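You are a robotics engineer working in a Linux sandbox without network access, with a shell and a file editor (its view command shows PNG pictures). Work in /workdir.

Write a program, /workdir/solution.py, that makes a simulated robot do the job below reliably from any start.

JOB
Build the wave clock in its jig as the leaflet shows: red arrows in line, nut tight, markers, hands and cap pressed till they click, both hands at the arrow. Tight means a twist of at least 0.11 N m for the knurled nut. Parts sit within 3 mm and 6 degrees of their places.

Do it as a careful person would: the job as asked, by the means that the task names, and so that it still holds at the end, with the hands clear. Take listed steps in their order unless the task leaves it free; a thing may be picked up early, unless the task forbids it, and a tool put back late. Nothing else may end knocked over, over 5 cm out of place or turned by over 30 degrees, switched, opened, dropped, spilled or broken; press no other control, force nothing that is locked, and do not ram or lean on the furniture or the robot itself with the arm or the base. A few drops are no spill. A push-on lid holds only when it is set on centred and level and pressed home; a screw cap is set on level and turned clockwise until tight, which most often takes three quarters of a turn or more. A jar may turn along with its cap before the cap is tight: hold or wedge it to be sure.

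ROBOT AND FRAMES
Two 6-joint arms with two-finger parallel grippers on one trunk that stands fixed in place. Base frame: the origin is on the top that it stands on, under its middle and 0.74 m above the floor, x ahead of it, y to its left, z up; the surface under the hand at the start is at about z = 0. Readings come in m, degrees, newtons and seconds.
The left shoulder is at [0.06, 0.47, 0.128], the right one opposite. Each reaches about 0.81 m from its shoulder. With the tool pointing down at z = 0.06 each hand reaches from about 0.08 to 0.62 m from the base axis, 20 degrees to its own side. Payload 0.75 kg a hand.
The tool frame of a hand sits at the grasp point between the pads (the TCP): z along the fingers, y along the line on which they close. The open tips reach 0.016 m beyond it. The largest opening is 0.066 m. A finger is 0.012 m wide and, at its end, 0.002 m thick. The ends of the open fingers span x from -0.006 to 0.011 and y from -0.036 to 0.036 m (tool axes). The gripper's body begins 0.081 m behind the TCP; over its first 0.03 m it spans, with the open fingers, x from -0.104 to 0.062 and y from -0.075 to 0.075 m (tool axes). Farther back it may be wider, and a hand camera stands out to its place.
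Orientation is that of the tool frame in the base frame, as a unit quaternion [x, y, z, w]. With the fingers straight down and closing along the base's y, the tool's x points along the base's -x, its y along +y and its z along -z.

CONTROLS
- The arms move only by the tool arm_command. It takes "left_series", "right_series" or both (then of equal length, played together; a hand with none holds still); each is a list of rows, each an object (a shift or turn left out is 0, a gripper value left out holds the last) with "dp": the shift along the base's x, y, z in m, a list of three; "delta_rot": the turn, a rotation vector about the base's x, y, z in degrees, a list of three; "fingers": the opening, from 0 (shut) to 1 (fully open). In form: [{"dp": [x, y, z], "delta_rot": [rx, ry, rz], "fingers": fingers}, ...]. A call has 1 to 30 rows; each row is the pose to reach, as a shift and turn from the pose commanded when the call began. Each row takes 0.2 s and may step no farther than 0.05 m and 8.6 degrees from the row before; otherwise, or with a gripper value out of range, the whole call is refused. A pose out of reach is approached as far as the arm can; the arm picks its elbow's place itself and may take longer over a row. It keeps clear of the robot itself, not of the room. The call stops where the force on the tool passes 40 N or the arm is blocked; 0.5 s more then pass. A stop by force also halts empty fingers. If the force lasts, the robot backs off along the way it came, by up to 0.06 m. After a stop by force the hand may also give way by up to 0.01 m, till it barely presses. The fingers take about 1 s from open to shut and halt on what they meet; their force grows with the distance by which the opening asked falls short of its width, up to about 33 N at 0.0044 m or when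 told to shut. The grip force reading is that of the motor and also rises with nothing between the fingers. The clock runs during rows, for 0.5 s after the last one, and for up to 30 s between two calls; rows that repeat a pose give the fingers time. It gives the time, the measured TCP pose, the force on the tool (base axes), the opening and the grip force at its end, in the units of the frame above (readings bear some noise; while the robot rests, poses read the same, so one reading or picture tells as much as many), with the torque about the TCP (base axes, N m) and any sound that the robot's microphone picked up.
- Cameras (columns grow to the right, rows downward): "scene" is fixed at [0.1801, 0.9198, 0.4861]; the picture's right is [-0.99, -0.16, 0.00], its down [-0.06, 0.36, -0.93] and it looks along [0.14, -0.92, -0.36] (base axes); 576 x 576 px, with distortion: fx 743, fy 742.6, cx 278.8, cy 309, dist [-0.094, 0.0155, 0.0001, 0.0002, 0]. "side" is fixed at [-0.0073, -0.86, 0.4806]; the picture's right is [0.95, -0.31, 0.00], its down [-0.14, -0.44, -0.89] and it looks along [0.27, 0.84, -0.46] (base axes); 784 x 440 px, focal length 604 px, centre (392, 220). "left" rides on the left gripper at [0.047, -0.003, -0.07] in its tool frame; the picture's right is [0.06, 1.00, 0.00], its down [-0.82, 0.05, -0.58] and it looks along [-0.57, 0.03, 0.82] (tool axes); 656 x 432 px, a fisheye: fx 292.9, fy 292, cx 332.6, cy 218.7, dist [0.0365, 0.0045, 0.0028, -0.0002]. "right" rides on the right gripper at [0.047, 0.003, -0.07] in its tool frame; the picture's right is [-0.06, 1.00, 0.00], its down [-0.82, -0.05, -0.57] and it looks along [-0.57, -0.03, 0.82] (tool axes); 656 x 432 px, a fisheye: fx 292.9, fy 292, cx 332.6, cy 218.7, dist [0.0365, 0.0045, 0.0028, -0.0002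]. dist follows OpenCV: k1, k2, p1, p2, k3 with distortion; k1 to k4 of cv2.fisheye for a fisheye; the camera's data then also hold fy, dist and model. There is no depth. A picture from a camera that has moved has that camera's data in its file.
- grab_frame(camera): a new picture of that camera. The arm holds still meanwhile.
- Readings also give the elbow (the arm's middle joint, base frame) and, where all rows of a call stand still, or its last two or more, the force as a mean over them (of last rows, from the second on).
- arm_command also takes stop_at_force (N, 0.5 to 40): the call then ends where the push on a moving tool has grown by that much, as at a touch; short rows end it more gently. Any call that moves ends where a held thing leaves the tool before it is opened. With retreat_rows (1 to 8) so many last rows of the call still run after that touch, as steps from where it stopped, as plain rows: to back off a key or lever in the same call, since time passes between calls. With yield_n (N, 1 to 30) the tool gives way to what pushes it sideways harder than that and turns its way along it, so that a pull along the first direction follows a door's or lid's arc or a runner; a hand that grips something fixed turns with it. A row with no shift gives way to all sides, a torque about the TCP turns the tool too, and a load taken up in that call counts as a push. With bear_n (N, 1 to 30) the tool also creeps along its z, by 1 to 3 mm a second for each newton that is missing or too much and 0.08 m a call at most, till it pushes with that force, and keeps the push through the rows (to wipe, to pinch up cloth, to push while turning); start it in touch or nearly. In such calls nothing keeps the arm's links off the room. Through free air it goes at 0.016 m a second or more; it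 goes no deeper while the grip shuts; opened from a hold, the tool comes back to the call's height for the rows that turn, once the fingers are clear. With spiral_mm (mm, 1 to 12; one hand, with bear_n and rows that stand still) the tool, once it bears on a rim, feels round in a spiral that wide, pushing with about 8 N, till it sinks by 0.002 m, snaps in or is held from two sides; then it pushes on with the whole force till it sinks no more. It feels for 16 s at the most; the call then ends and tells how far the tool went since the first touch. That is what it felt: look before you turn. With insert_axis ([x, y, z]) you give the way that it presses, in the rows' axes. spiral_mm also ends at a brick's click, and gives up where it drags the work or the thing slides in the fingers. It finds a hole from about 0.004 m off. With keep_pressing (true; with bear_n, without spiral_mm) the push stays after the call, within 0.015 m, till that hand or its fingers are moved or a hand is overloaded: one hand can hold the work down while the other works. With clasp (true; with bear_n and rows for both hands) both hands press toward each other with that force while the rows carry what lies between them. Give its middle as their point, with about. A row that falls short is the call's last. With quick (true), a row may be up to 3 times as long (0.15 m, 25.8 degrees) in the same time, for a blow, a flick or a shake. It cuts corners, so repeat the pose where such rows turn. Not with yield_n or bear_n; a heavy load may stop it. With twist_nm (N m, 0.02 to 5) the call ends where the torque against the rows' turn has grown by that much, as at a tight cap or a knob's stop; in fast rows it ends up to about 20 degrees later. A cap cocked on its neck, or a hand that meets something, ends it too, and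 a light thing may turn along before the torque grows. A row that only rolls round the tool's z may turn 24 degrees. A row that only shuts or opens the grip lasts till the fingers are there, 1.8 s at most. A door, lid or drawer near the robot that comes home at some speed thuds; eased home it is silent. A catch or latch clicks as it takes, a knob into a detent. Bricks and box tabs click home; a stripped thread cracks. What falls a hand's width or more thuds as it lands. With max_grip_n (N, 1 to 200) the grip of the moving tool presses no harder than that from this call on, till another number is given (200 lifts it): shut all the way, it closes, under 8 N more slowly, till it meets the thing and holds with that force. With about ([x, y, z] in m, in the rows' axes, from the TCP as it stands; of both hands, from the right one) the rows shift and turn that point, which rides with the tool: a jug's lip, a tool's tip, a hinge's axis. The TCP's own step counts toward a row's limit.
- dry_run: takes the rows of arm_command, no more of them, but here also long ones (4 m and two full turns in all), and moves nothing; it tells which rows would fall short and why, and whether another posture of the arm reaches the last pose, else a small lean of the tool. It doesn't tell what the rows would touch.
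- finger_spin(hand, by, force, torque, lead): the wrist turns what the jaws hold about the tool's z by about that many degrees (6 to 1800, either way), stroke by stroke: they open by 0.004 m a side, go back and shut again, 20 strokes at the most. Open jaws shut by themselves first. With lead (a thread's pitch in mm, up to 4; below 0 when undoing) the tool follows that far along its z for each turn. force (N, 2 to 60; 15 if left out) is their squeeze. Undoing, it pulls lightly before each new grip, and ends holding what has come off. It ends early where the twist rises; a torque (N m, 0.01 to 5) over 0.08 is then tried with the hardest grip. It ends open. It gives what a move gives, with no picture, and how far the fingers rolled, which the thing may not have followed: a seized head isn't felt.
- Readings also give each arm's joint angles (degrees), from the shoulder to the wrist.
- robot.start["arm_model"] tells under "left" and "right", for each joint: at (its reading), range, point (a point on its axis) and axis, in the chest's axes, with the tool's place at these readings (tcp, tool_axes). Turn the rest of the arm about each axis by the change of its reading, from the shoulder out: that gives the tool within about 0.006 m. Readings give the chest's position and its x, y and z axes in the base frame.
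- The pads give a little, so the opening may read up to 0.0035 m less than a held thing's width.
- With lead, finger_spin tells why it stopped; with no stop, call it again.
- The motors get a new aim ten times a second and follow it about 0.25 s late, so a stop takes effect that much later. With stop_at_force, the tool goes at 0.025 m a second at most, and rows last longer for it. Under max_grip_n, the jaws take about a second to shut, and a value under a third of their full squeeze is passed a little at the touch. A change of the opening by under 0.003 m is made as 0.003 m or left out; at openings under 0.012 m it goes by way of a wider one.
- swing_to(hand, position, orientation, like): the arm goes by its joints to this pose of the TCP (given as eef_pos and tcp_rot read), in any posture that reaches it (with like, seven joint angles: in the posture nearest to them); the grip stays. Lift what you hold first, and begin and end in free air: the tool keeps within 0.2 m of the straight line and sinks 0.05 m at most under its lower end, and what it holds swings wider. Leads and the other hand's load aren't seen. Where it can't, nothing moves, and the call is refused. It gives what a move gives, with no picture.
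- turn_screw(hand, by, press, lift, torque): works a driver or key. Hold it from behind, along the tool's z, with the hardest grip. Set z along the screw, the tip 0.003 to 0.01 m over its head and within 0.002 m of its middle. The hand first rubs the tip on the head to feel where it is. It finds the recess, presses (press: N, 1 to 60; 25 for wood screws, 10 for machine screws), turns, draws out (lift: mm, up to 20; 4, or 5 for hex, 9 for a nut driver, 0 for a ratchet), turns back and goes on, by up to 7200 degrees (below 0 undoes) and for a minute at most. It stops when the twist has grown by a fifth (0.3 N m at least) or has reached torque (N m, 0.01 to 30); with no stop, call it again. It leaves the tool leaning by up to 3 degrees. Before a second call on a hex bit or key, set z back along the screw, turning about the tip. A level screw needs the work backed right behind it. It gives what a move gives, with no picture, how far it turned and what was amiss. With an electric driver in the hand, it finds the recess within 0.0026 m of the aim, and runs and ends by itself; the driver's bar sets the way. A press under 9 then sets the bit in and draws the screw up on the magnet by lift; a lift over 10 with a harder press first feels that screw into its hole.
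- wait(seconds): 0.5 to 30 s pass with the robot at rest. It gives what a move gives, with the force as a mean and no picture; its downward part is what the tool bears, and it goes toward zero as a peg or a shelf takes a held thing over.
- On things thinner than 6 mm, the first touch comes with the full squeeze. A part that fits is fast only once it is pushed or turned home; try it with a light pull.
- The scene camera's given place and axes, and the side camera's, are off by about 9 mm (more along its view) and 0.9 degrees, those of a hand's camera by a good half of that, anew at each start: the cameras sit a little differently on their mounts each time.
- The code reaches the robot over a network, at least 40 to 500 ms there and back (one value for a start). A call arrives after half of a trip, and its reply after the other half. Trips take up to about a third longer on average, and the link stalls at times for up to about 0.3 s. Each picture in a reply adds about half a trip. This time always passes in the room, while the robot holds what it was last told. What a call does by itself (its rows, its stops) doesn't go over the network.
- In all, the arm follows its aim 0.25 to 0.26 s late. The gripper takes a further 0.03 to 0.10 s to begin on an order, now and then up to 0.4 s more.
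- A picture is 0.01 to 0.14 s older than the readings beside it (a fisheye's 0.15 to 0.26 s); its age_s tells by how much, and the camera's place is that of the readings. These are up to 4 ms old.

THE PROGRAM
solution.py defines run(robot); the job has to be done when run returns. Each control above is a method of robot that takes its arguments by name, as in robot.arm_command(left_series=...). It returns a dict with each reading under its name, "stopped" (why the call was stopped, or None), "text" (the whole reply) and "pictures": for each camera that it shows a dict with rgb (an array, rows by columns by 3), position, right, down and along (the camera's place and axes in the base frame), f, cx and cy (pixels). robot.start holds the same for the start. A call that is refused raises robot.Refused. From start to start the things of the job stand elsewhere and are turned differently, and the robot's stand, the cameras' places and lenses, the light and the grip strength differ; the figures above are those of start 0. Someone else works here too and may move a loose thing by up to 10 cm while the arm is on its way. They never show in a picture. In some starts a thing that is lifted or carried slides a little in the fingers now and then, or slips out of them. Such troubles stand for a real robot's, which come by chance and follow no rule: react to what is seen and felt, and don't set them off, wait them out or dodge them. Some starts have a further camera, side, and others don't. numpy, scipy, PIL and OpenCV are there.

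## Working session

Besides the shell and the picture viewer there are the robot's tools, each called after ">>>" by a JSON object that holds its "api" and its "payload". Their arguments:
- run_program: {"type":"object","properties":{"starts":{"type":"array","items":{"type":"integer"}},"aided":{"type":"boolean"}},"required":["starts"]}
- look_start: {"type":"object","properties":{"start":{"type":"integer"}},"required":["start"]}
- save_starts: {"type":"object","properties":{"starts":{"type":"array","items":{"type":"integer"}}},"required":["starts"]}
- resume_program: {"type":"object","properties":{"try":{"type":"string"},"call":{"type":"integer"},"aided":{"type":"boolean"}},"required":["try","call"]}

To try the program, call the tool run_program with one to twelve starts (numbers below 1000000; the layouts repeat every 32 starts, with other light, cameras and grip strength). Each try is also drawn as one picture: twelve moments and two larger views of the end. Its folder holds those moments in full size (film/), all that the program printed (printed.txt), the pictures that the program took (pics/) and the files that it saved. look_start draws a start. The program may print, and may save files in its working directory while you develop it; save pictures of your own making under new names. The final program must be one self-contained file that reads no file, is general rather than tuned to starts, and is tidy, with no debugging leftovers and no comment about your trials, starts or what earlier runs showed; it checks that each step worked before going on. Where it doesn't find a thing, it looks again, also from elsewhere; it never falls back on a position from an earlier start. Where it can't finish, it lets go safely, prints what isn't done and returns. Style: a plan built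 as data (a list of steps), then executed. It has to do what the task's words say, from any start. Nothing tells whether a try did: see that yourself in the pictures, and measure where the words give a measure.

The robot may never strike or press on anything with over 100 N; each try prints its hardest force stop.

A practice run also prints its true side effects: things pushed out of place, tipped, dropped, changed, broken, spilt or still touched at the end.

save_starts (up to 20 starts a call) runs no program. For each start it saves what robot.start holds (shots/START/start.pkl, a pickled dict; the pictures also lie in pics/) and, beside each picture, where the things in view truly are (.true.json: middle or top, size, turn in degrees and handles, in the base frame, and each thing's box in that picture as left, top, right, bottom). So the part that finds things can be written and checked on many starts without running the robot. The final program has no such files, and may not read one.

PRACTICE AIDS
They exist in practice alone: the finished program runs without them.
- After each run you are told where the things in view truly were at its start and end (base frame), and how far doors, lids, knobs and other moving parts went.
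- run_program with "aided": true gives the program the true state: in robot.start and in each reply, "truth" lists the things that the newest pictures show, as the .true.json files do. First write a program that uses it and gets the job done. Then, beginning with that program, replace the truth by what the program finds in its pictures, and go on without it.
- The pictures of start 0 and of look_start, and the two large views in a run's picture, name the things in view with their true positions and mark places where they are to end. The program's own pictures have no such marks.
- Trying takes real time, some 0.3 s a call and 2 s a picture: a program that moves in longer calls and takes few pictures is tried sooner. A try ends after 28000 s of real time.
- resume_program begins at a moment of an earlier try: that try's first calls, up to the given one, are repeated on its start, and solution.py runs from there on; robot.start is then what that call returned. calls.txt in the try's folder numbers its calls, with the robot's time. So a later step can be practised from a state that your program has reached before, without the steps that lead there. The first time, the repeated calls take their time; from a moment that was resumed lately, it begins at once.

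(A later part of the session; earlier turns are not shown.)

```bash
cd /workdir; cat src/e_arm.py src/g_room.py; cat dev/tr.py; cat dev/lg.sh
```

```text
# ---------------------------------------------------------------- moving an arm

FULL_OPENING, TIP, PAD_MIDDLE = 0.066, 0.0156, 0.0033
# So many rows at rest let an arm come to a standstill before a picture.
STILL = 4
PINCH = np.array([PAD_MIDDLE, 0, TIP])
STIFFNESS = np.array([43, 265, 227, 78, 74, 10.4])
JOINT_RANGE = np.array([[-170, 170], [-95, 68], [20, 172], [-165, 165], [-100, 121], [-168, 168]])


class Setback(Exception):
    """A step did not work out; it may be tried again."""


def in_range(q):
    return q is not None and bool(np.all((q > JOINT_RANGE[:, 0]) & (q < JOINT_RANGE[:, 1]))) and abs(q[4]) > 10


def joint_lag(side, q):
    """How far the joints trail their command: by weight, and by friction in either direction."""
    tool, points, axes = forward(side, q)
    weights = ((1, 0.35 * points[1] + 0.65 * points[2], 7.8), (2, (points[2] + points[3]) / 2, 7.8), (5, tool([0, 0, -0.12]), 7.4))
    load = sum((np.cross(at - points, -Z * weight) * axes).sum(1) * (np.arange(6) <= last) for last, at, weight in weights)
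    return -load * [0, 0.146, 0.146, 0.8, 0.3, 0], np.array([0.1, 0.3, 0.19, 0.15, 0.22, 0.2]) + np.abs(load) * [0, 0.053, 0.05, 0.1, 0, 0]


def eased(count):
    """Fractions of a way that takes about count steps, slow at both ends."""
    speeds = np.ones(1) if count <= 1 else np.r_[0.45, np.ones(int(np.ceil(count - 1))), 0.5, 0.2]
    return np.cumsum(speeds) / speeds.sum()


class Arm:
    """One arm. Its poses are true ones: the calibration and the joints' lag are allowed for."""

    def __init__(self, robot, side, cal, clicks):
        self.robot, self.side, self.cal, self.clicks, self.load, self.other = robot, side, cal, clicks, None, None
        self.read(robot.start)
        self.command = forward(side, self.q)[0].shifted(Z * 0.0053).turned(Y * -0.87)
        self.doubt = 1.0

    def read(self, reply):
        self.reply = reply
        self.width, self.force = reply[self.side + '_grip_width'], np.array(reply[self.side + '_contact_force'])
        told = Pose(reply[self.side + '_eef_pos'], Rotation.from_quat(reply[self.side + '_tcp_rot']).as_matrix())
        q = np.delete(np.array(reply[self.side + '_joint angles'], float), 2)
        tool, points, axes = forward(self.side, q)
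        J = np.vstack([np.eye(6) / 0.04, np.radians(np.cross(axes, tool.p - points)).T / 0.00008, axes.T / 0.04])
        self.q = q + np.linalg.lstsq(J, np.r_[np.zeros(6), (told.p - tool.p) / 0.00008, turn_of(told.R @ tool.R.T) / 0.04], rcond=None)[0]

    @property
    def pose(self):
        return self.cal.tool(self.side, self.q)

    def joints(self, pose):
        return self.cal.joints(self.side, pose, self.q[4] > 0)

    def reaches(self, pose):
        return in_range(self.joints(pose))

    def way(self, start, goal, step=0.036):
        """Poses along the straight line; the wrist turns as its joints allow. None if some are out of reach."""
        first, last = self.joints(start), self.joints(goal)
        if first is None or not in_range(last):
            return None
        swing = np.abs(last - first)[3:].max()
        poses = [start.towards(goal, part) for part in eased(max(norm(goal.p - start.p) / step, norm(turn_of(goal.R @ start.R.T)) / 6.5))]
        if swing > 60 or not all(map(self.reaches, poses[2:])):
            parts = eased(max(norm(goal.p - start.p) / step, swing / 6.5))
            poses = [Pose(start.p + part * (goal.p - start.p), self.cal.tool(self.side, first + part * (last - first)).R) for part in parts]
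        return poses if all(map(self.reaches, poses[2:])) else None

    def within_limits(self, commands):
        """The commands, with more put in wherever a step would be too long for one row."""
        pieces = (int(max(norm(b.p - a.p) / 0.049, norm(turn_of(b.R @ a.R.T)) / 8.4)) + 1 for a, b in zip([self.command] + commands, commands))
        return [a.towards(b, (k + 1) / count) for a, b, count in zip([self.command] + commands, commands, pieces) for k in range(count)]

    def send(self, commands, opening=None, **options):
        rows = [{'dp': (c.p - self.command.p).tolist(), 'delta_rot': turn_of(c.R @ self.command.R.T).tolist()} for c in self.within_limits(commands)]
        if opening is not None:
            rows = [dict(row, fingers=float(np.clip(opening / FULL_OPENING, 0, 1))) for row in rows]
        try:
            reply = self.robot.arm_command(**{self.side + '_series': rows}, **options)
        except self.robot.Refused as refusal:
            raise Setback(f'a move of the {self.side} arm was refused: {refusal}') from refusal
        self.command = commands[-1]
        self.note(reply, 'bear_n' in options)

    def note(self, reply, adrift=False):
        """Takes in a reply. After a call that steered itself, the commanded pose is guessed and then learnt anew."""
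        self.read(reply)
        self.other.read(reply)
        self.listen(reply)
        self.cut_short = bool(reply['stopped']) or 'out of reach' in reply['text']
        if adrift or self.cut_short:
            self.command, self.doubt = forward(self.side, self.q + joint_lag(self.side, self.q)[0])[0], 1.0

    def listen(self, reply):
        """Notes each snap of a part going home as 1, and each pop of one coming out as -1."""
        self.clicks += [1 if sound == 'snap' else -1 for line in re.findall('heard:.*', reply['text']) for sound in re.findall('snap|pop', line)]

    def commands_for(self, poses):
        """The commands that take the tool through these poses, and the one that then holds it still."""
        commands, before, way = [], self.q, np.zeros(6)
        for pose in poses:
            q = self.joints(pose)
            if q is None:
                raise Setback(f'the {self.side} arm cannot reach {pose.p.round(3)}')
            moving = np.abs(q - before) > [0.025, 0.04, 0.04, 0.08, 0.08, 0.15]
            way, before = np.where(moving, np.sign(q - before), way), np.where(moving, q, before)
            sag, friction = joint_lag(self.side, q)
            commands.append(forward(self.side, q + sag + way * friction)[0])
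        return commands, forward(self.side, q + sag + 0.3 * way * friction)[0]

    def follow(self, poses, opening=None, rest=1, free=True, **options):
        """Moves through the poses. A move through free air also corrects the idea of the commanded pose."""
        commands, holding = self.commands_for(poses)
        commands = self.within_limits(commands + commands[-1:] * 2 + [holding] * rest)
        for k in range(0, len(commands), 30):
            self.send(commands[k:k + 30], opening, **options)
            if self.cut_short:
                return False
        if free:
            miss = forward(self.side, self.q)[0], forward(self.side, self.joints(poses[-1]))[0]
            self.command = self.command.shifted(self.doubt * (miss[0].p - miss[1].p)).turned(self.doubt * turn_of(miss[0].R @ miss[1].R.T))
            self.doubt = max(0.25, self.doubt * 0.6)
        return True

    def go(self, *goals, step=0.036, **options):
        ways = [self.way(a, b, step) for a, b in zip((self.pose,) + goals, goals)]
        if None in ways:
            raise Setback(f'the {self.side} arm has no way to {goals[-1].p.round(3)}')
        if not self.follow(sum(ways, []), **options):
            raise Setback(f'the {self.side} arm was stopped: {self.reply["stopped"] or "out of reach"}')

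    def settle(self, goal, within=0.0006, height=0.0012, tries=6):
        """Corrects until the tool is within a level distance, and a height, of the goal."""
        for _ in range(tries):
            miss = self.pose.p - goal.p
            if norm(miss[:2]) < within and abs(miss[2]) < height:
                return
            self.go(goal)

    def lower(self, goal, most):
        """Goes slowly down to the goal, and makes up for stopping short by aiming up to most below it."""
        self.go(goal, step=0.003, free=False)
        short = self.pose.p[2] - goal.p[2]
        if short > 0.001:
            self.go(goal.shifted(-Z * min(short, most)), step=0.003, free=False)

    def yielding(self, pose, force, at):
        """The pose to aim at so that the tool, kept at this pose by what it touches at the point at, exerts the force."""
        q = self.joints(pose)
        if q is None:
            raise Setback(f'the {self.side} arm cannot reach {pose.p.round(3)}')
        tool, points, axes = forward(self.side, q)
        return self.cal.tool(self.side, q + np.degrees((np.cross(tool(at) - points, force) * axes).sum(1) / STIFFNESS))

    def push(self, goal, forces, at):
        """Leans down on what the tool touches with one force after the other, such that it does not slide off the goal."""
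        aims = [self.joints(self.yielding(goal, -Z * force, at)) for force in forces]
        self.send([forward(self.side, q + joint_lag(self.side, q)[0])[0] for q in aims])

    @property
    def twist(self):
        """The torque against a clockwise turn of the downward hand."""
        return self.reply[self.side + '_ft_torque'][2]

    def fingers(self, opening, rows=3, **options):
        self.send([self.command] * rows, opening, **options)

    def look(self):
        reply = self.robot.grab_frame(camera=self.side)
        self.listen(reply)
        return Picture(self.side, reply['pictures'][self.side], self.q, self.width, self.cal)

    def view_of(self, target, distance, pitch=0.0, roll=0.0, yaw=0.0, off=18.0):
        """The tool pose from which the camera sees a target at a distance, off degrees from the fingers' direction."""
        R = attitude(bearing(target - SHOULDER[self.side]) + yaw, pitch, roll)
        return Pose(target - distance * R @ turn(-Y * off) @ Z - R @ MOUNT[self.side].p, R)


# ---------------------------------------------------------------- keeping clear

class Solid:
    """A box or a drum, given by the pose of its foot's middle and its size."""

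    def __init__(self, foot, length, breadth, height):
        self.foot, self.round = foot, breadth is None
        self.half = np.array([length, breadth or length, height]) / 2

    def distance(self, points):
        v = np.abs((points - self.foot.p) @ self.foot.R - Z * self.half)
        if self.round:
            v = np.c_[np.hypot(v[:, 0], v[:, 1]), 0 * v[:, 0], v[:, 2]]
        v = v - self.half
        return norm(np.maximum(v, 0)) + np.minimum(v.max(1), 0)


def pillar(foot, diameter, height):
    return Solid(Pose(foot), diameter, None, height)


def lattice(low, high, spacing):
    """Points on the edges and faces of a box given in millimetres."""
    ticks = [np.linspace(a, b, int(np.ceil((b - a) / spacing)) + 1) for a, b in zip(low, high)]
    points = np.stack(np.meshgrid(*ticks), -1).reshape(-1, 3)
    return points[((points == low) | (points == high)).any(1)]


# Cross-sections of a finger in millimetres: z, then its x range and its y range from the pad's plane.
FINGER_SECTIONS = np.array([[-78, -28, 38, 7, 30], [-58, -28, 38, 7, 30], [-38, -21, 26, 4, 25], [-10.4, -10.8, 13.8, 0, 13.2], [15.6, -1.4, 8.6, 0, 2]])
FINGER_SKIN = np.vstack([lattice([x0, y0, z], [x1, y1, z], 4 + (16 - z) / 5) for z in (15.6, 12, 8, 3, -3, -10, -18, -27, -38, -50, -64)
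                         for x0, x1, y0, y1 in [[np.interp(z, FINGER_SECTIONS[:, 0], column) for column in FINGER_SECTIONS.T[1:]]]])
HAND_SKIN = MM * np.vstack([lattice([-20, -75, -105], [30, 75, -78], 18), lattice([-115, -22, -145], [-20, 22, -93], 24), lattice([30, -18, -98], [62, 18, -72], 18)])
TRUNK_FOOT = pillar([0, 0, 0], 0.106, 0.045)
TRUNK = [pillar([0, 0, 0.045], 0.09, 0.025), Solid(Pose([0, 0, 0], turn(-Y * 8)), 0.075, None, 0.9)]
PEDESTALS = [pillar(SHOULDER[side] * [1, 1, 0], diameter, height) for side in SIDES for diameter, height in ((0.21, 0.03), (0.16, 0.16))]


def hand_points(opening):
    return np.vstack([finger_points(FINGER_SKIN, opening, 1), finger_points(FINGER_SKIN, opening, -1), HAND_SKIN])


def limb_balls(cal, side, q):
    """Centres and radii of balls that cover an arm from above its shoulder to its hand."""
    tool, points, _ = forward(side, q + cal.zeros(side), cal.base(side))
    stretches = ((points[1], points[2], np.linspace(0.6, 1, 4)), (points[2], points[3], np.linspace(0.1, 1, 9)), (points[3], tool.p, np.linspace(0.15, 0.4, 3)))
    centres = np.vstack([a + np.outer(parts, b - a) for a, b, parts in stretches])
    return centres, np.full(len(centres), 0.042)


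def gap(solids, points, radii=0.0):
    """The least distance from points, or balls, to the solids."""
    middle = points.mean(0)
    reach, least = norm(points - middle).max() + np.max(radii), 1.0
    for distance, solid in sorted(((solid.distance(middle[None])[0], solid) for solid in solids), key=lambda pair: pair[0]):
        if distance - reach < least:
            least = min(least, (solid.distance(points) - radii).min())
    return least
# practice harness: tracing, checkpoints
import sys,time,pickle,os,traceback,inspect as _i
import lib
from lib import *
from hx import Rec,mm,note
import dv
np.set_printoptions(precision=3,suppress=True,linewidth=190)
PEEK=False; LOG=None; FITS=[]; RB=None; JOB=None
def log(*a): print(f'#{RB.n if RB else 0}',*a,file=LOG,flush=True)
def ps(p): return f'{mm(p.p)} yaw{p.yaw:.1f} tilt{p.tilt:.1f}'
def caller():
    f=sys._getframe(2)
    while f.f_code.co_name.startswith('<') or f.f_code.co_name in('tried','best_fit'): f=f.f_back
    return f.f_code.co_name
def install():
    fp,fs,look,nt=lib.fit_part,lib.fit_shape,Arm.look,Arm.note
    def keep(who,what,start,f,views):
        FITS.append((RB.n,who,what,f,[(p.call,p.side,c,p.width) for p,c in views]))
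        log('  fit',who,getattr(what,'name',None) or getattr(what,'func',what).__name__,'d',mm(f.pose.p-start.p),turn_of(f.pose.R@start.R.T).round(1),'sup %.2f/%d'%(f.support,f.count),'->',ps(f.pose) if who!='measure_load' else mm(f.pose.p))
    def fit_part(kind,start,sigma,views,reach=0.004):
        f=fp(kind,start,sigma,views,reach); who=caller()
        if who not in('examine','see','take','measure_load'): keep(who,kind,start,f,views)
        return f
    bf=lib.best_fit
    def best_fit(kind,starts,sigma,views,reach=0.004):
        f=bf(kind,starts,sigma,views,reach); who=caller()
        if who=='see': FITS.append((RB.n,who,kind,f,[(p.call,p.side,c,p.width) for p,c in views]))
        else: keep(who,kind,starts[0],f,views)
        return f
    lib.best_fit=best_fit
    def fit_shape(shape,start,sigma,views,reach=0.004):
        f=fs(shape,start,sigma,views,reach); keep(caller(),shape,start,f,views); return f
    lib.fit_part,lib.fit_shape=fit_part,fit_shape
    def look2(s): p=look(s); p.call=RB.n; return p
    Arm.look=look2
    def note2(s,reply,adrift=False):
        r=nt(s,reply,adrift); t=note(reply)
        if t or reply['stopped']: log('  NOTE',s.side,reply['stopped'],t,'at',mm(s.pose.p),'w',s.width)
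        return r
    Arm.note=note2
    ex=Stock.examine
    def examine(s,k,pl,y,P,known=None):
        r=ex(s,k,pl,y,P,known)
        if r[1] and (r[0]>0.45 or known):
            FITS.append((RB.n,'examine',k,Fit(r[1],r[0],0),[(p.call,p.side,c,p.width) for p,c in s.best_views(P,k.middle(r[1]))]))
            if len(P)<3: log('  examine',k.name,'%.2f'%r[0],ps(r[1]),'d',known and mm(r[1].p-known.p))
        return r
    Stock.examine=examine
    def wrapm(cls,name,fmt):
        m=getattr(cls,name)
        def w(s,*a,**k):
            t=time.process_time(); r=m(s,*a,**k); log(' ',name,fmt(s,r,*a,**k),'cpu%.1f'%(time.process_time()-t)); return r
        setattr(cls,name,w)
    def fm(s,r,part,base,goals,final=True,taken_as=None):
        if not r: return f'{part.kind.name} {ps(part.pose)} {base} NONE'
        arm,tool,l=r; g=s.places[base]@l.goal@l.held.inverse()
        return f'{part.kind.name} {ps(part.pose)} {arm.side}{" BALL" if taken_as else ""} gripyaw {(l.held.R[:,0].round(2)).tolist() if part.kind in HANDS else ""} lean {180-tool.tilt:.0f}/{180-g.tilt:.0f} depth {1000*(TIP-l.held(Z*part.kind.height/2)[2]):.1f} to {base} {ps(s.places[base]@l.goal)} q {arm.joints(tool).round()} {arm.joints(g).round()}'
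    wrapm(Handler,'plan_move',fm)
    wrapm(Handler,'take',lambda s,r,arm,tool,l:f'w {arm.width}')
    wrapm(Handler,'press',lambda s,r,*a,**k:f'height {r*1000:.1f}')
    wrapm(Stock,'survey',lambda s,r,*a:str({k.name:s.missing(k) for k in KIT if s.missing(k)}))
    wrapm(Job,'plan_dial_move',lambda s,r:f'turn {r[2]} dial {ps(s.places["dial"])} q {s.left.joints(r[0]).round()} {s.left.joints(s.dial_over_seat(r[1],.011)).round()}')
    def miss(tag,arm):
        if JOB and arm.load and arm.load.part.kind is not DIAL:
            t=JOB.aim(arm); log('   ',tag,mm(arm.pose.p-t.p),turn_of(arm.pose.R@t.R.T).round(1),'F',arm.force,'w',arm.width)
            if PEEK and arm.load.part.kind in HANDS:
                h=arm.load.held; JOB.measure_load(arm,arm.look()); log('    peek',tag,ps(arm.pose@arm.load.held)); arm.load.held=h
        else: log('   ',tag,'at',mm(arm.pose(PINCH)),'F',arm.force)
    pu,sd=Arm.push,Arm.send
    def push(s,goal,forces,at):
        if tuple(forces)==(2,4,4,4): miss('down',s)
        pu(s,goal,forces,at); miss('push%d'%forces[-1],s)
    def send(s,c,opening=None,**o):
        if 'bear_n' in o: miss('before',s)
        sd(s,c,opening,**o)
        if 'bear_n' in o: miss('spiral',s)
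    Arm.push,Arm.send=push,send
    wrapm(Job,'see',lambda s,r,k,seat,*a:f'{k.name} d {mm(r.pose.p-seat.p)} {ps(r.pose)} sup {r.support:.2f}/{r.count} dial {ps(s.places["dial"])} jig yaw {s.places["jig"].yaw:.1f}')
    wrapm(Job,'nut_holds',lambda s,r,arm:f'{r} {arm.twist}')
    Job.recover=(lambda m:lambda s:(log('RECOVER'),m(s)))(Job.recover)
    lib.print=lambda *a:(log('PRINT',*a),print(f'#{RB.n}',*a))
    lg=Handler.let_go
    def let_go(s,arm,*a):
        if arm.load: log('  let_go',ps(arm.pose@arm.load.held),'miss',mm(arm.pose.p-s.aim(arm).p))
        return lg(s,arm,*a)
    Handler.let_go=let_go
def save(job,name):
    pics=job.cal.pictures; job.cal.pictures=[] if name!=2 else pics
    for p in pics: p.forget()
    for a in job.arms.values(): a.robot=None; a.reply={k:v for k,v in a.reply.items() if k!='pictures'}
    pickle.dump((RB.n,job),open(f'ck_{name}.pkl','wb')); job.cal.pictures=pics
    for a in job.arms.values(): a.robot=RB
def begin(robot,ck=None):
    global LOG,RB,JOB
    LOG=open('log.txt','w'); install()
    if ck:
        n,job=pickle.load(open(ck,'rb')); RB=Rec(robot,n)
        for a in job.arms.values(): a.robot=RB; a.read(robot.start); a.clicks=job.clicks
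    else: RB=Rec(robot); job=Job(RB)
    JOB=job; return job
def end(job): job.cal.pictures=[]; pickle.dump((FITS,job.cal),open('fits.pkl','wb'))
def drive(robot,ck=None,only=range(99),hook=None):
    job=begin(robot,ck)
    try:
        if hook: hook(job)
        for k,(name,action) in enumerate(job.plan()):
            if k not in only: continue
            log('STEP',k,name); n=RB.n
            if not job.attempt(action): print('gave up at',k,name); break
            if RB.n>n: save(job,k); log('DONE',k,'clock',max(job.right.reply['clock'],job.left.reply['clock']))
        else: print('all done, call',RB.n)
        job.stand_down()
    except Exception: print(traceback.format_exc()[-900:])
    finally: end(job)
# sh lg.sh run [from-step [to-step]] : condensed log
f=$(ls -d /workdir/runs/$1*|head -1)/log.txt
awk -v a="STEP ${2:-0} " -v b="STEP ${3:-99} " 'index($0,a){f=1} index($0,b){f=0} f' $f | grep -v -E 'examine|DONE|board_shape' | sed -E "s/the (left|right) tool went since the first touch/went/; s/, 'stopped in row.*\] at / at /; s/stopped in row [0-9]+ \((left|right) hand\): //; s/; the commanded pose is now the measured one//; s/ cpu[0-9.]+//; s/ +/ /g; s/ marker//; s/gripyaw lean/lean/; s/, / /g" | cut -c1-${W:-170}
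```

```bash
cd /workdir/dev; W=170 sh lg.sh 037_start34 25 | head -150
```

```text
#801 STEP 25 hour hand clicked on
#806 plan_move hour hand [417.0 -237.8 16.2] yaw-93.9 tilt0.3 dial NONE
#806 plan_move hour hand [417.0 -237.8 16.2] yaw-93.9 tilt0.3 right gripyaw [1.0 -0.0 -0.09] lean 5/5 depth 2.5 to table [115.0 75.0 0.3] yaw-90.0 tilt0.0 q [ 32. 21. 101
#808 fit take hour hand d [-0.1 0.4 0.0] [0. 0. 0.1] sup 0.87/152 -> [416.9 -237.4 16.2] yaw-93.8 tilt0.3
#812 take w 0.0129
#814 fit measure_load hour hand d [-0.3 -0.1 0.2] [ 0.1 -1. -0.7] sup 0.91/133 -> [-0.3 -0.1 0.2]
#817 let_go [115.0 74.6 0.3] yaw-90.1 tilt0.1 miss [-0.0 -0.4 -0.0]
#825 plan_move hour hand [115.0 75.6 0.3] yaw-90.0 tilt0.1 left gripyaw [-1.0 0.0 0.0] lean 0/0 depth 2.5 to dial [302.0 100.5 63.7] yaw0.0 tilt0.0 q [ 82. 20. 105. -0. 5
#827 fit take hour hand d [0.1 0.0 0.0] [-0. 0. -0.] sup 1.00/143 -> [115.1 75.7 0.3] yaw-90.0 tilt0.1
#830 take w 0.0129
#833 fit measure_load hour hand d [0.2 0.1 -0.0] [ 0. -0.3 -0. ] sup 0.87/103 -> [0.2 0.1 -0.0]
#833 fit refit dial_shape d [-0.2 0.2 0.4] [ 0. -0. 0.3] sup 0.67/48 -> [301.8 100.7 55.4] yaw0.3 tilt0.0
#842 before [-0.2 0.6 13.3] [ 0. -0.3 0. ] F [-3.6 4.6 -2. ] w 0.0129
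#843 NOTE left None ['went: [0.0 0.0 -0.0003]'] at [305.0 99.9 89.3] w 0.0129
#843 spiral [0.5 -0.7 7.9] [-0.6 -0.7 0.1] F [ 0.9 2.6 15.6] w 0.0129
#843 before [0.5 -0.7 7.9] [-0.6 -0.7 0.1] F [ 0.9 2.6 15.6] w 0.0129
#844 NOTE left None ['went: [-0.0002 -0.0002 -0.0003]'] at [304.7 99.7 89.0] w 0.0129
#844 spiral [0.3 -1.0 7.6] [-0.6 -0.7 -0.5] F [-5. 9.8 9.8] w 0.0129
#844 before [0.3 -1.0 7.6] [-0.6 -0.7 -0.5] F [-5. 9.8 9.8] w 0.0129
#845 NOTE left None ['went: [-0.0001 -0.0002 -0.0009]'] at [304.9 99.6 88.2] w 0.0129
#845 spiral [0.4 -1.1 6.9] [-0.7 -0.6 -0.5] F [-5. 7.6 11.5] w 0.0129
#846 push12 [0.6 -0.8 -3.0] [0.2 0. 0.9] F [ 0.5 0.5 21.5] w 0.0115
#847 push3 [0.6 -0.9 -3.0] [0.2 0. 0.8] F [-1.7 3. 15.7] w 0.0115
#848 fit measure_load hour hand d [0.2 -0.2 11.6] [ 0. -0.3 -8. ] sup 0.82/61 -> [0.2 -0.2 11.6]
#848 PRINT Setback: the hour hand does not find its way in.
#848 RECOVER
#851 fit measure_load hour hand d [-0.3 -0.0 0.2] [-0. 0.3 -0.4] sup 0.86/61 -> [-0.3 -0.0 0.2]
#851 fit refit dial_shape d [0.3 -0.5 0.5] [ 0. -0. -0.2] sup 0.64/44 -> [302.1 100.3 55.5] yaw0.1 tilt0.0
#859 before [0.8 -0.9 15.6] [ 0. -0.1 0. ] F [ 1.8 -2.3 3.8] w 0.0106
#860 NOTE left it sank and bears again or is held from two sides ['went: [-0.0006 0.0007 -0.0064]' at [305.4 100.6 78.7] w 0.0101
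#860 spiral [0.5 -0.3 9.2] [-0.9 -0.6 0.2] F [-1.3 1.9 -0.9] w 0.0101
#860 before [0.5 -0.3 9.2] [-0.9 -0.6 0.2] F [-1.3 1.9 -0.9] w 0.0101
#861 NOTE left None ['went: [-0.0001 -0.0001 0.0002]'] at [305.3 100.4 78.8] w 0.0101
#861 spiral [0.4 -0.4 9.3] [-1.9 -1.4 -0.6] F [-1.3 2.6 9.8] w 0.0101
#861 before [0.4 -0.4 9.3] [-1.9 -1.4 -0.6] F [-1.3 2.6 9.8] w 0.0101
#862 NOTE left None ['went: [0.0 -0.0002 -0.0001]'] at [305.2 100.2 78.8] w 0.0101
#862 spiral [0.3 -0.7 9.3] [-1.5 -1.1 -0.6] F [-1.5 3.9 11.5] w 0.0101
#863 push12 [0.5 -0.7 9.2] [-1. -0.7 0.3] F [-8.2 13.9 31.5] w 0.0101
#864 push3 [0.4 -0.6 9.0] [-0.1 -0. 0.7] F [-4.4 8.1 13.8] w 0.0101
#865 fit measure_load hour hand d [-0.1 0.0 3.3] [ 0. -0.2 -10.7] sup 0.84/46 -> [-0.1 0.0 3.3]
#865 PRINT Setback: the hour hand does not find its way in.
#865 RECOVER
#871 let_go [115.4 75.5 14.9] yaw-109.1 tilt0.7 miss [-189.2 -28.8 -48.7]
#878 plan_move hour hand [115.9 77.3 0.3] yaw-105.4 tilt0.3 left gripyaw [-1.0 0.0 0.0] lean 0/0 depth 2.5 to dial [302.1 100.3 63.7] yaw0.1 tilt0.0 q [ 82. 19. 106. 0. 5
#880 fit take hour hand d [0.2 0.1 0.0] [-0. 0. 0.1] sup 0.90/129 -> [116.1 77.4 0.3] yaw-105.3 tilt0.3
#883 take w 0.0129
#885 fit measure_load hour hand d [0.2 0.1 0.3] [ 0. -0.2 0.2] sup 0.85/101 -> [0.2 0.1 0.3]
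#885 fit refit dial_shape d [0.0 0.3 0.5] [ 0. -0. -0.] sup 0.68/49 -> [302.1 100.6 55.5] yaw0.1 tilt0.0
#890 before [-0.1 0.3 14.0] [ 0.1 -0.1 -0.2] F [-0.4 -0.8 1.6] w 0.0129
#891 NOTE left None ['went: [0.0 -0.0001 -0.0002]'] at [305.6 99.7 88.5] w 0.0129
#891 spiral [0.5 -0.8 8.5] [-0.6 -0.5 -0.2] F [-1.4 5. 13. ] w 0.0129
#891 before [0.5 -0.8 8.5] [-0.6 -0.5 -0.2] F [-1.4 5. 13. ] w 0.0129
#892 NOTE left None ['went: [-0.0003 -0.0002 -0.0002]'] at [305.3 99.5 88.2] w 0.0129
#892 spiral [0.2 -1.0 8.2] [-0.8 -0.7 -0.3] F [ 0.5 2.1 15.9] w 0.0129
#892 before [0.2 -1.0 8.2] [-0.8 -0.7 -0.3] F [ 0.5 2.1 15.9] w 0.0129
#893 NOTE left None ['went: [-0.0002 -0.0002 -0.0006]'] at [305.0 99.2 87.7] w 0.0129
#893 spiral [-0.0 -1.3 7.7] [-0.9 -0.4 -1. ] F [-4.6 6.6 10.3] w 0.0129
#894 push12 [0.4 -0.8 -1.6] [0.1 0. 0.8] F [-2.7 5. 22.9] w 0.0122
#895 push3 [0.5 -0.9 -1.6] [0.1 0. 0.8] F [-2.5 2.2 14.1] w 0.0115
#896 fit measure_load hour hand d [0.0 0.0 9.7] [ 0. -0.5 -19. ] sup 0.66/39 -> [0.0 0.0 9.7]
#896 PRINT Setback: the hour hand does not find its way in.
#896 RECOVER
#899 fit measure_load hour hand d [-0.4 -0.0 0.8] [ 0.2 -2. -0.5] sup 0.77/46 -> [-0.4 -0.0 0.8]
#899 fit refit dial_shape d [0.4 -0.4 0.3] [-0.1 0. -0. ] sup 0.71/60 -> [302.5 100.2 55.3] yaw0.1 tilt0.1
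#902 before [0.5 -0.8 15.9] [-0.3 -0.1 0.1] F [ 1. -1.1 0.5] w 0.0115
#903 NOTE left None ['went: [-0.0001 0.0002 0.0]'] at [306.6 100.8 78.3] w 0.0108
#903 spiral [0.7 -0.6 8.9] [-1. -0.2 -1.7] F [-8.7 7.6 10.4] w 0.0108
#903 before [0.7 -0.6 8.9] [-1. -0.2 -1.7] F [-8.7 7.6 10.4] w 0.0108
#904 NOTE left None ['went: [0.0 -0.0001 -0.0001]'] at [306.6 100.9 78.3] w 0.0108
#904 spiral [0.8 -0.5 8.9] [-0.3 0. -1.3] F [-7.2 7.5 12.3] w 0.0108
#904 before [0.8 -0.5 8.9] [-0.3 0. -1.3] F [-7.2 7.5 12.3] w 0.0108
#905 NOTE left None ['went: [0.0005 0.002 0.0001]'] at [307.3 102.9 78.4] w 0.0108
#905 spiral [1.5 1.5 9.1] [-1.3 0.3 -2.5] F [-7.8 0.7 13. ] w 0.0108
#906 push12 [1.3 1.5 8.9] [-0.7 -0.2 -0.2] F [-15.3 10.1 29.9] w 0.0108
#907 push3 [1.4 1.4 8.9] [-0.2 0.1 -0.2] F [-11.6 4.6 13.5] w 0.0108
#908 fit measure_load hour hand d [-0.2 -0.1 1.2] [ 0. -1.1 1.8] sup 0.92/56 -> [-0.2 -0.1 1.2]
#908 PRINT Setback: the hour hand does not find its way in.
#908 RECOVER
#915 let_go [116.0 78.7 13.5] yaw-122.8 tilt3.9 miss [-191.0 -26.3 -49.9]
#922 plan_move hour hand [115.0 79.7 0.2] yaw-120.5 tilt0.2 left gripyaw [-1.0 0.0 0.0] lean 0/0 depth 2.5 to dial [302.5 100.2 63.7] yaw0.0 tilt0.0 q [ 82. 19. 106. 0. 5
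#924 fit take hour hand d [-0.2 0.3 0.0] [-0. 0. 0.2] sup 0.82/117 -> [114.8 80.0 0.2] yaw-120.3 tilt0.2
#927 take w 0.0129
#929 fit measure_load hour hand d [0.3 0.1 0.1] [0. 0.1 6. ] sup 0.87/104 -> [0.3 0.1 0.1]
#929 fit refit dial_shape d [-0.2 0.9 0.4] [ 0. -0. -0.] sup 0.71/51 -> [302.2 101.1 55.4] yaw0.1 tilt0.0
#934 before [0.0 -0.8 14.5] [-0.2 0.1 -0.2] F [ 1.1 -1.1 0.6] w 0.0129
#935 NOTE left None ['went: [0.0002 0.0001 -0.0012]'] at [306.4 99.5 88.3] w 0.0124
#935 spiral [0.7 -1.2 7.6] [-0.8 -0.6 -0.7] F [ 3.1 -3.8 9.4] w 0.0124
#935 before [0.7 -1.2 7.6] [-0.8 -0.6 -0.7] F [ 3.1 -3.8 9.4] w 0.0124
#936 NOTE left None ['went: [-0.0002 -0.0002 -0.0006]'] at [306.1 99.1 87.6] w 0.0122
#936 spiral [0.4 -1.5 6.9] [-1.2 -0.5 -1. ] F [ 1. -3.8 11.4] w 0.0122
#936 before [0.4 -1.5 6.9] [-1.2 -0.5 -1. ] F [ 1. -3.8 11.4] w 0.0122
#937 NOTE left None ['went: [0.0 0.0 0.0]'] at [306.2 99.2 87.6] w 0.0122
#937 spiral [0.5 -1.5 6.8] [-0.9 -0.6 -0.5] F [ 1. -1.2 11. ] w 0.0122
#938 push12 [-0.3 -1.3 -1.3] [-0.1 -0. 0.5] F [-1.5 3.2 19. ] w 0.0122
#939 push20 [-0.4 -0.5 -2.4] [0.1 0.1 0.5] F [ 0.2 -0.4 29.7] w 0.0122
#940 push3 [-0.4 -0.5 -2.3] [ 0.1 -0. 0.6] F [ 2.1 -3. 12.7] w 0.0122
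#941 fit measure_load hour hand d [0.1 -0.2 6.4] [ 0. 0.4 16.3] sup 0.58/36 -> [0.1 -0.2 6.4]
#941 let_go [301.9 100.4 67.8] yaw17.0 tilt0.4 miss [-0.1 0.2 4.1]
#951 NOTE left None ['heard: snap'] at [305.6 99.6 87.8] w 0.0078
#951 push12 at [302.4 100.5 72.2] F [ 2.7 -4.6 12.8]
#952 push0 at [302.1 101.0 72.3] F [-2. 3.1 -1.7]
#953 press height 0.5
#957 fit refit dial_shape d [0.5 0.4 0.1] [-0. -0.1 0.1] sup 0.84/254 -> [302.8 101.5 55.1] yaw0.1 tilt0.1
#957 see hour hand d [0.2 0.7 -0.3] [302.5 101.8 63.4] yaw-0.8 tilt0.7 sup 0.83/177 dial [302.8 101.5 55.0] yaw0.1 tilt0.0 jig yaw 0.0
#957 STEP 26 minute hand clicked on
#962 plan_move minute hand [425.2 -112.9 16.1] yaw-93.8 tilt0.3 dial NONE
#962 plan_move minute hand [425.2 -112.9 16.1] yaw-93.8 tilt0.3 right gripyaw [1.0 -0.0 -0.09] lean 5/5 depth 2.5 to table [115.0 75.0 0.3] yaw-90.0 tilt0.0 q [ 44. 35. 7
#964 fit take minute hand d [0.0 0.7 0.0] [-0. 0. -0.1] sup 0.73/97 -> [425.3 -112.1 16.1] yaw-93.9 tilt0.3
#967 take w 0.0129
#969 fit measure_load minute hand d [-0.4 -0.1 0.5] [-0. 0.2 -0.2] sup 0.61/62 -> [-0.4 -0.1 0.5]
#971 let_go [114.3 75.5 0.7] yaw-90.0 tilt0.1 miss [-0.6 0.5 0.4]
#979 plan_move minute hand [114.2 75.6 0.3] yaw-89.9 tilt0.1 left gripyaw [-1.0 0.0 0.0] lean 0/0 depth 2.5 to dial [302.8 101.5 72.2] yaw0.1 tilt0.0 q [ 82. 20. 105. -0.
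#981 fit take minute hand d [0.3 0.3 0.0] [-0. 0. -0.1] sup 0.98/177 -> [114.5 75.9 0.3] yaw-89.9 tilt0.1
#985 take w 0.0129
#988 fit measure_load minute hand d [-0.3 0.1 0.8] [-0. 0.7 4.4] sup 0.78/120 -> [-0.3 0.1 0.8]
#988 fit refit dial_shape d [-0.2 0.1 0.4] [ 0. -0. -0.1] sup 0.64/46 -> [302.5 101.6 55.4] yaw0.0 tilt0.0
#993 before [-0.2 -0.1 13.4] [ 0. -0.1 -0.4] F [-0.6 2.3 5.6] w 0.0129
#994 NOTE left None ['went: [-0.001 -0.0004 -0.005]'] at [304.4 100.7 97.1] w 0.0129
#994 spiral [-1.1 -0.6 8.6] [-1.1 -0.6 -0.5] F [-1.9 3.6 9.1] w 0.0129
#994 before [-1.1 -0.6 8.6] [-1.1 -0.6 -0.5] F [-1.9 3.6 9.1] w 0.0129
#995 NOTE left None ['went: [0.0 -0.0001 -0.0005]'] at [304.5 100.5 96.6] w 0.0126
#995 spiral [-1.0 -0.7 8.1] [-1.1 -0.9 -0.5] F [-0.5 2. 14. ] w 0.0126
#995 before [-1.0 -0.7 8.1] [-1.1 -0.9 -0.5] F [-0.5 2. 14. ] w 0.0126
#996 NOTE left None ['went: [0.0003 -0.0002 -0.0011]'] at [304.7 100.3 95.6] w 0.0122
#996 spiral [-0.8 -1.0 7.0] [-0.7 -0.6 -1.2] F [ 0.2 2. 15.7] w 0.0122
#997 push12 [-0.8 -0.9 -0.9] [-0. 0. 0.9] F [-4. 8.2 20.7] w 0.0122
#998 push20 [-0.7 -0.9 -1.0] [0.1 0. 1. ] F [-1.7 3.5 28.5] w 0.0122
#999 NOTE left the force on the tool passed its limit at 40 N (the readings are from after the stop) ['stopped in row 5 (left hand): the force on the tool passed its limi
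#999 push26 [-0.7 -0.9 -0.8] [-0.1 0.1 1.1] F [-1.8 1.5 -1. ] w 0.0122
#1000 push3 [-0.8 -0.9 -0.9] [-0. 0.1 0.2] F [-2.6 2.9 2.2] w 0.0122
#1001 fit measure_load minute hand d [0.3 -0.3 10.5] [-0. 0.8 -3.9] sup 0.21/32 -> [0.3 -0.3 10.5]
#1001 let_go [301.7 100.7 71.3] yaw0.2 tilt0.1 miss [-0.8 -0.9 -0.9]
#1008 NOTE left None ['heard: snap'] at [306.2 101.6 96.1] w 0.0083
#1008 push12 at [302.9 101.6 80.6] F [ 1.5 -1.9 13. ]
#1009 push0 at [302.9 101.8 80.6] F [ 0. -0.1 -0.6]
#1010 press height 0.3
#1014 fit refit dial_shape d [0.1 -0.5 0.2] [-0. -0. 0.] sup 0.83/262 -> [302.6 101.2 55.2] yaw0.1 tilt0.0
#1014 see minute hand d [-0.6 -0.2 0.7] [302.0 101.4 72.9] yaw4.0 tilt0.2 sup 0.35/90 dial [302.6 101.2 55.0] yaw0.1 tilt0.0 jig yaw 0.0
#1014 STEP 27 red cap clicked on
#1019 plan_move red cap [344.3 -290.0 8.1] yaw0.0 tilt0.0 right lean 20/20 depth 0.5 to dial [302.6 101.2 80.1] yaw60.0 tilt0.0 q [ 24. 3. 131. 24. 37. -72.] [68. 45. 48.
#1021 fit take red cap d [0.1 0.1 0.0] [-0. -0. -0.] sup 0.94/51 -> [344.4 -289.8 8.1] yaw0.0 tilt0.0
#1027 take w 0.0108
#1029 fit measure_load red cap d [-0.0 0.0 0.6] [ 0. -0. -0.] sup 1.00/23 -> [-0.0 0.0 0.6]
#1029 fit refit dial_shape d [0.1 -0.7 0.5] [-0. 0. 0.2] sup 0.81/83 -> [302.7 100.4 55.5] yaw0.3 tilt0.1
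#1037 before [-0.7 0.5 2.1] [ 0.1 -0. -0. ] F [-0.8 -0.5 -0.1] w 0.0108
#1038 NOTE right None ['went: [-0.0017 0.0002 -0.0017]'] at [299.3 99.1 99.4] w 0.0108
#1038 spiral [-2.2 0.9 0.4] [ 1.8 -1.4 -1.5] F [ 2.1 -5.3 9. ] w 0.0108
#1039 NOTE right None ['heard: snap'] at [299.9 99.2 97.2] w 0.0108
#1039 push12 [-1.5 1.0 -1.8] [-0.4 0.3 -0.5] F [ 5.3 -0.1 19.8] w 0.0108
#1040 push3 [-1.6 1.1 -1.8] [-0.4 0.4 -0.5] F [ 5.5 2.4 15.5] w 0.0108
```

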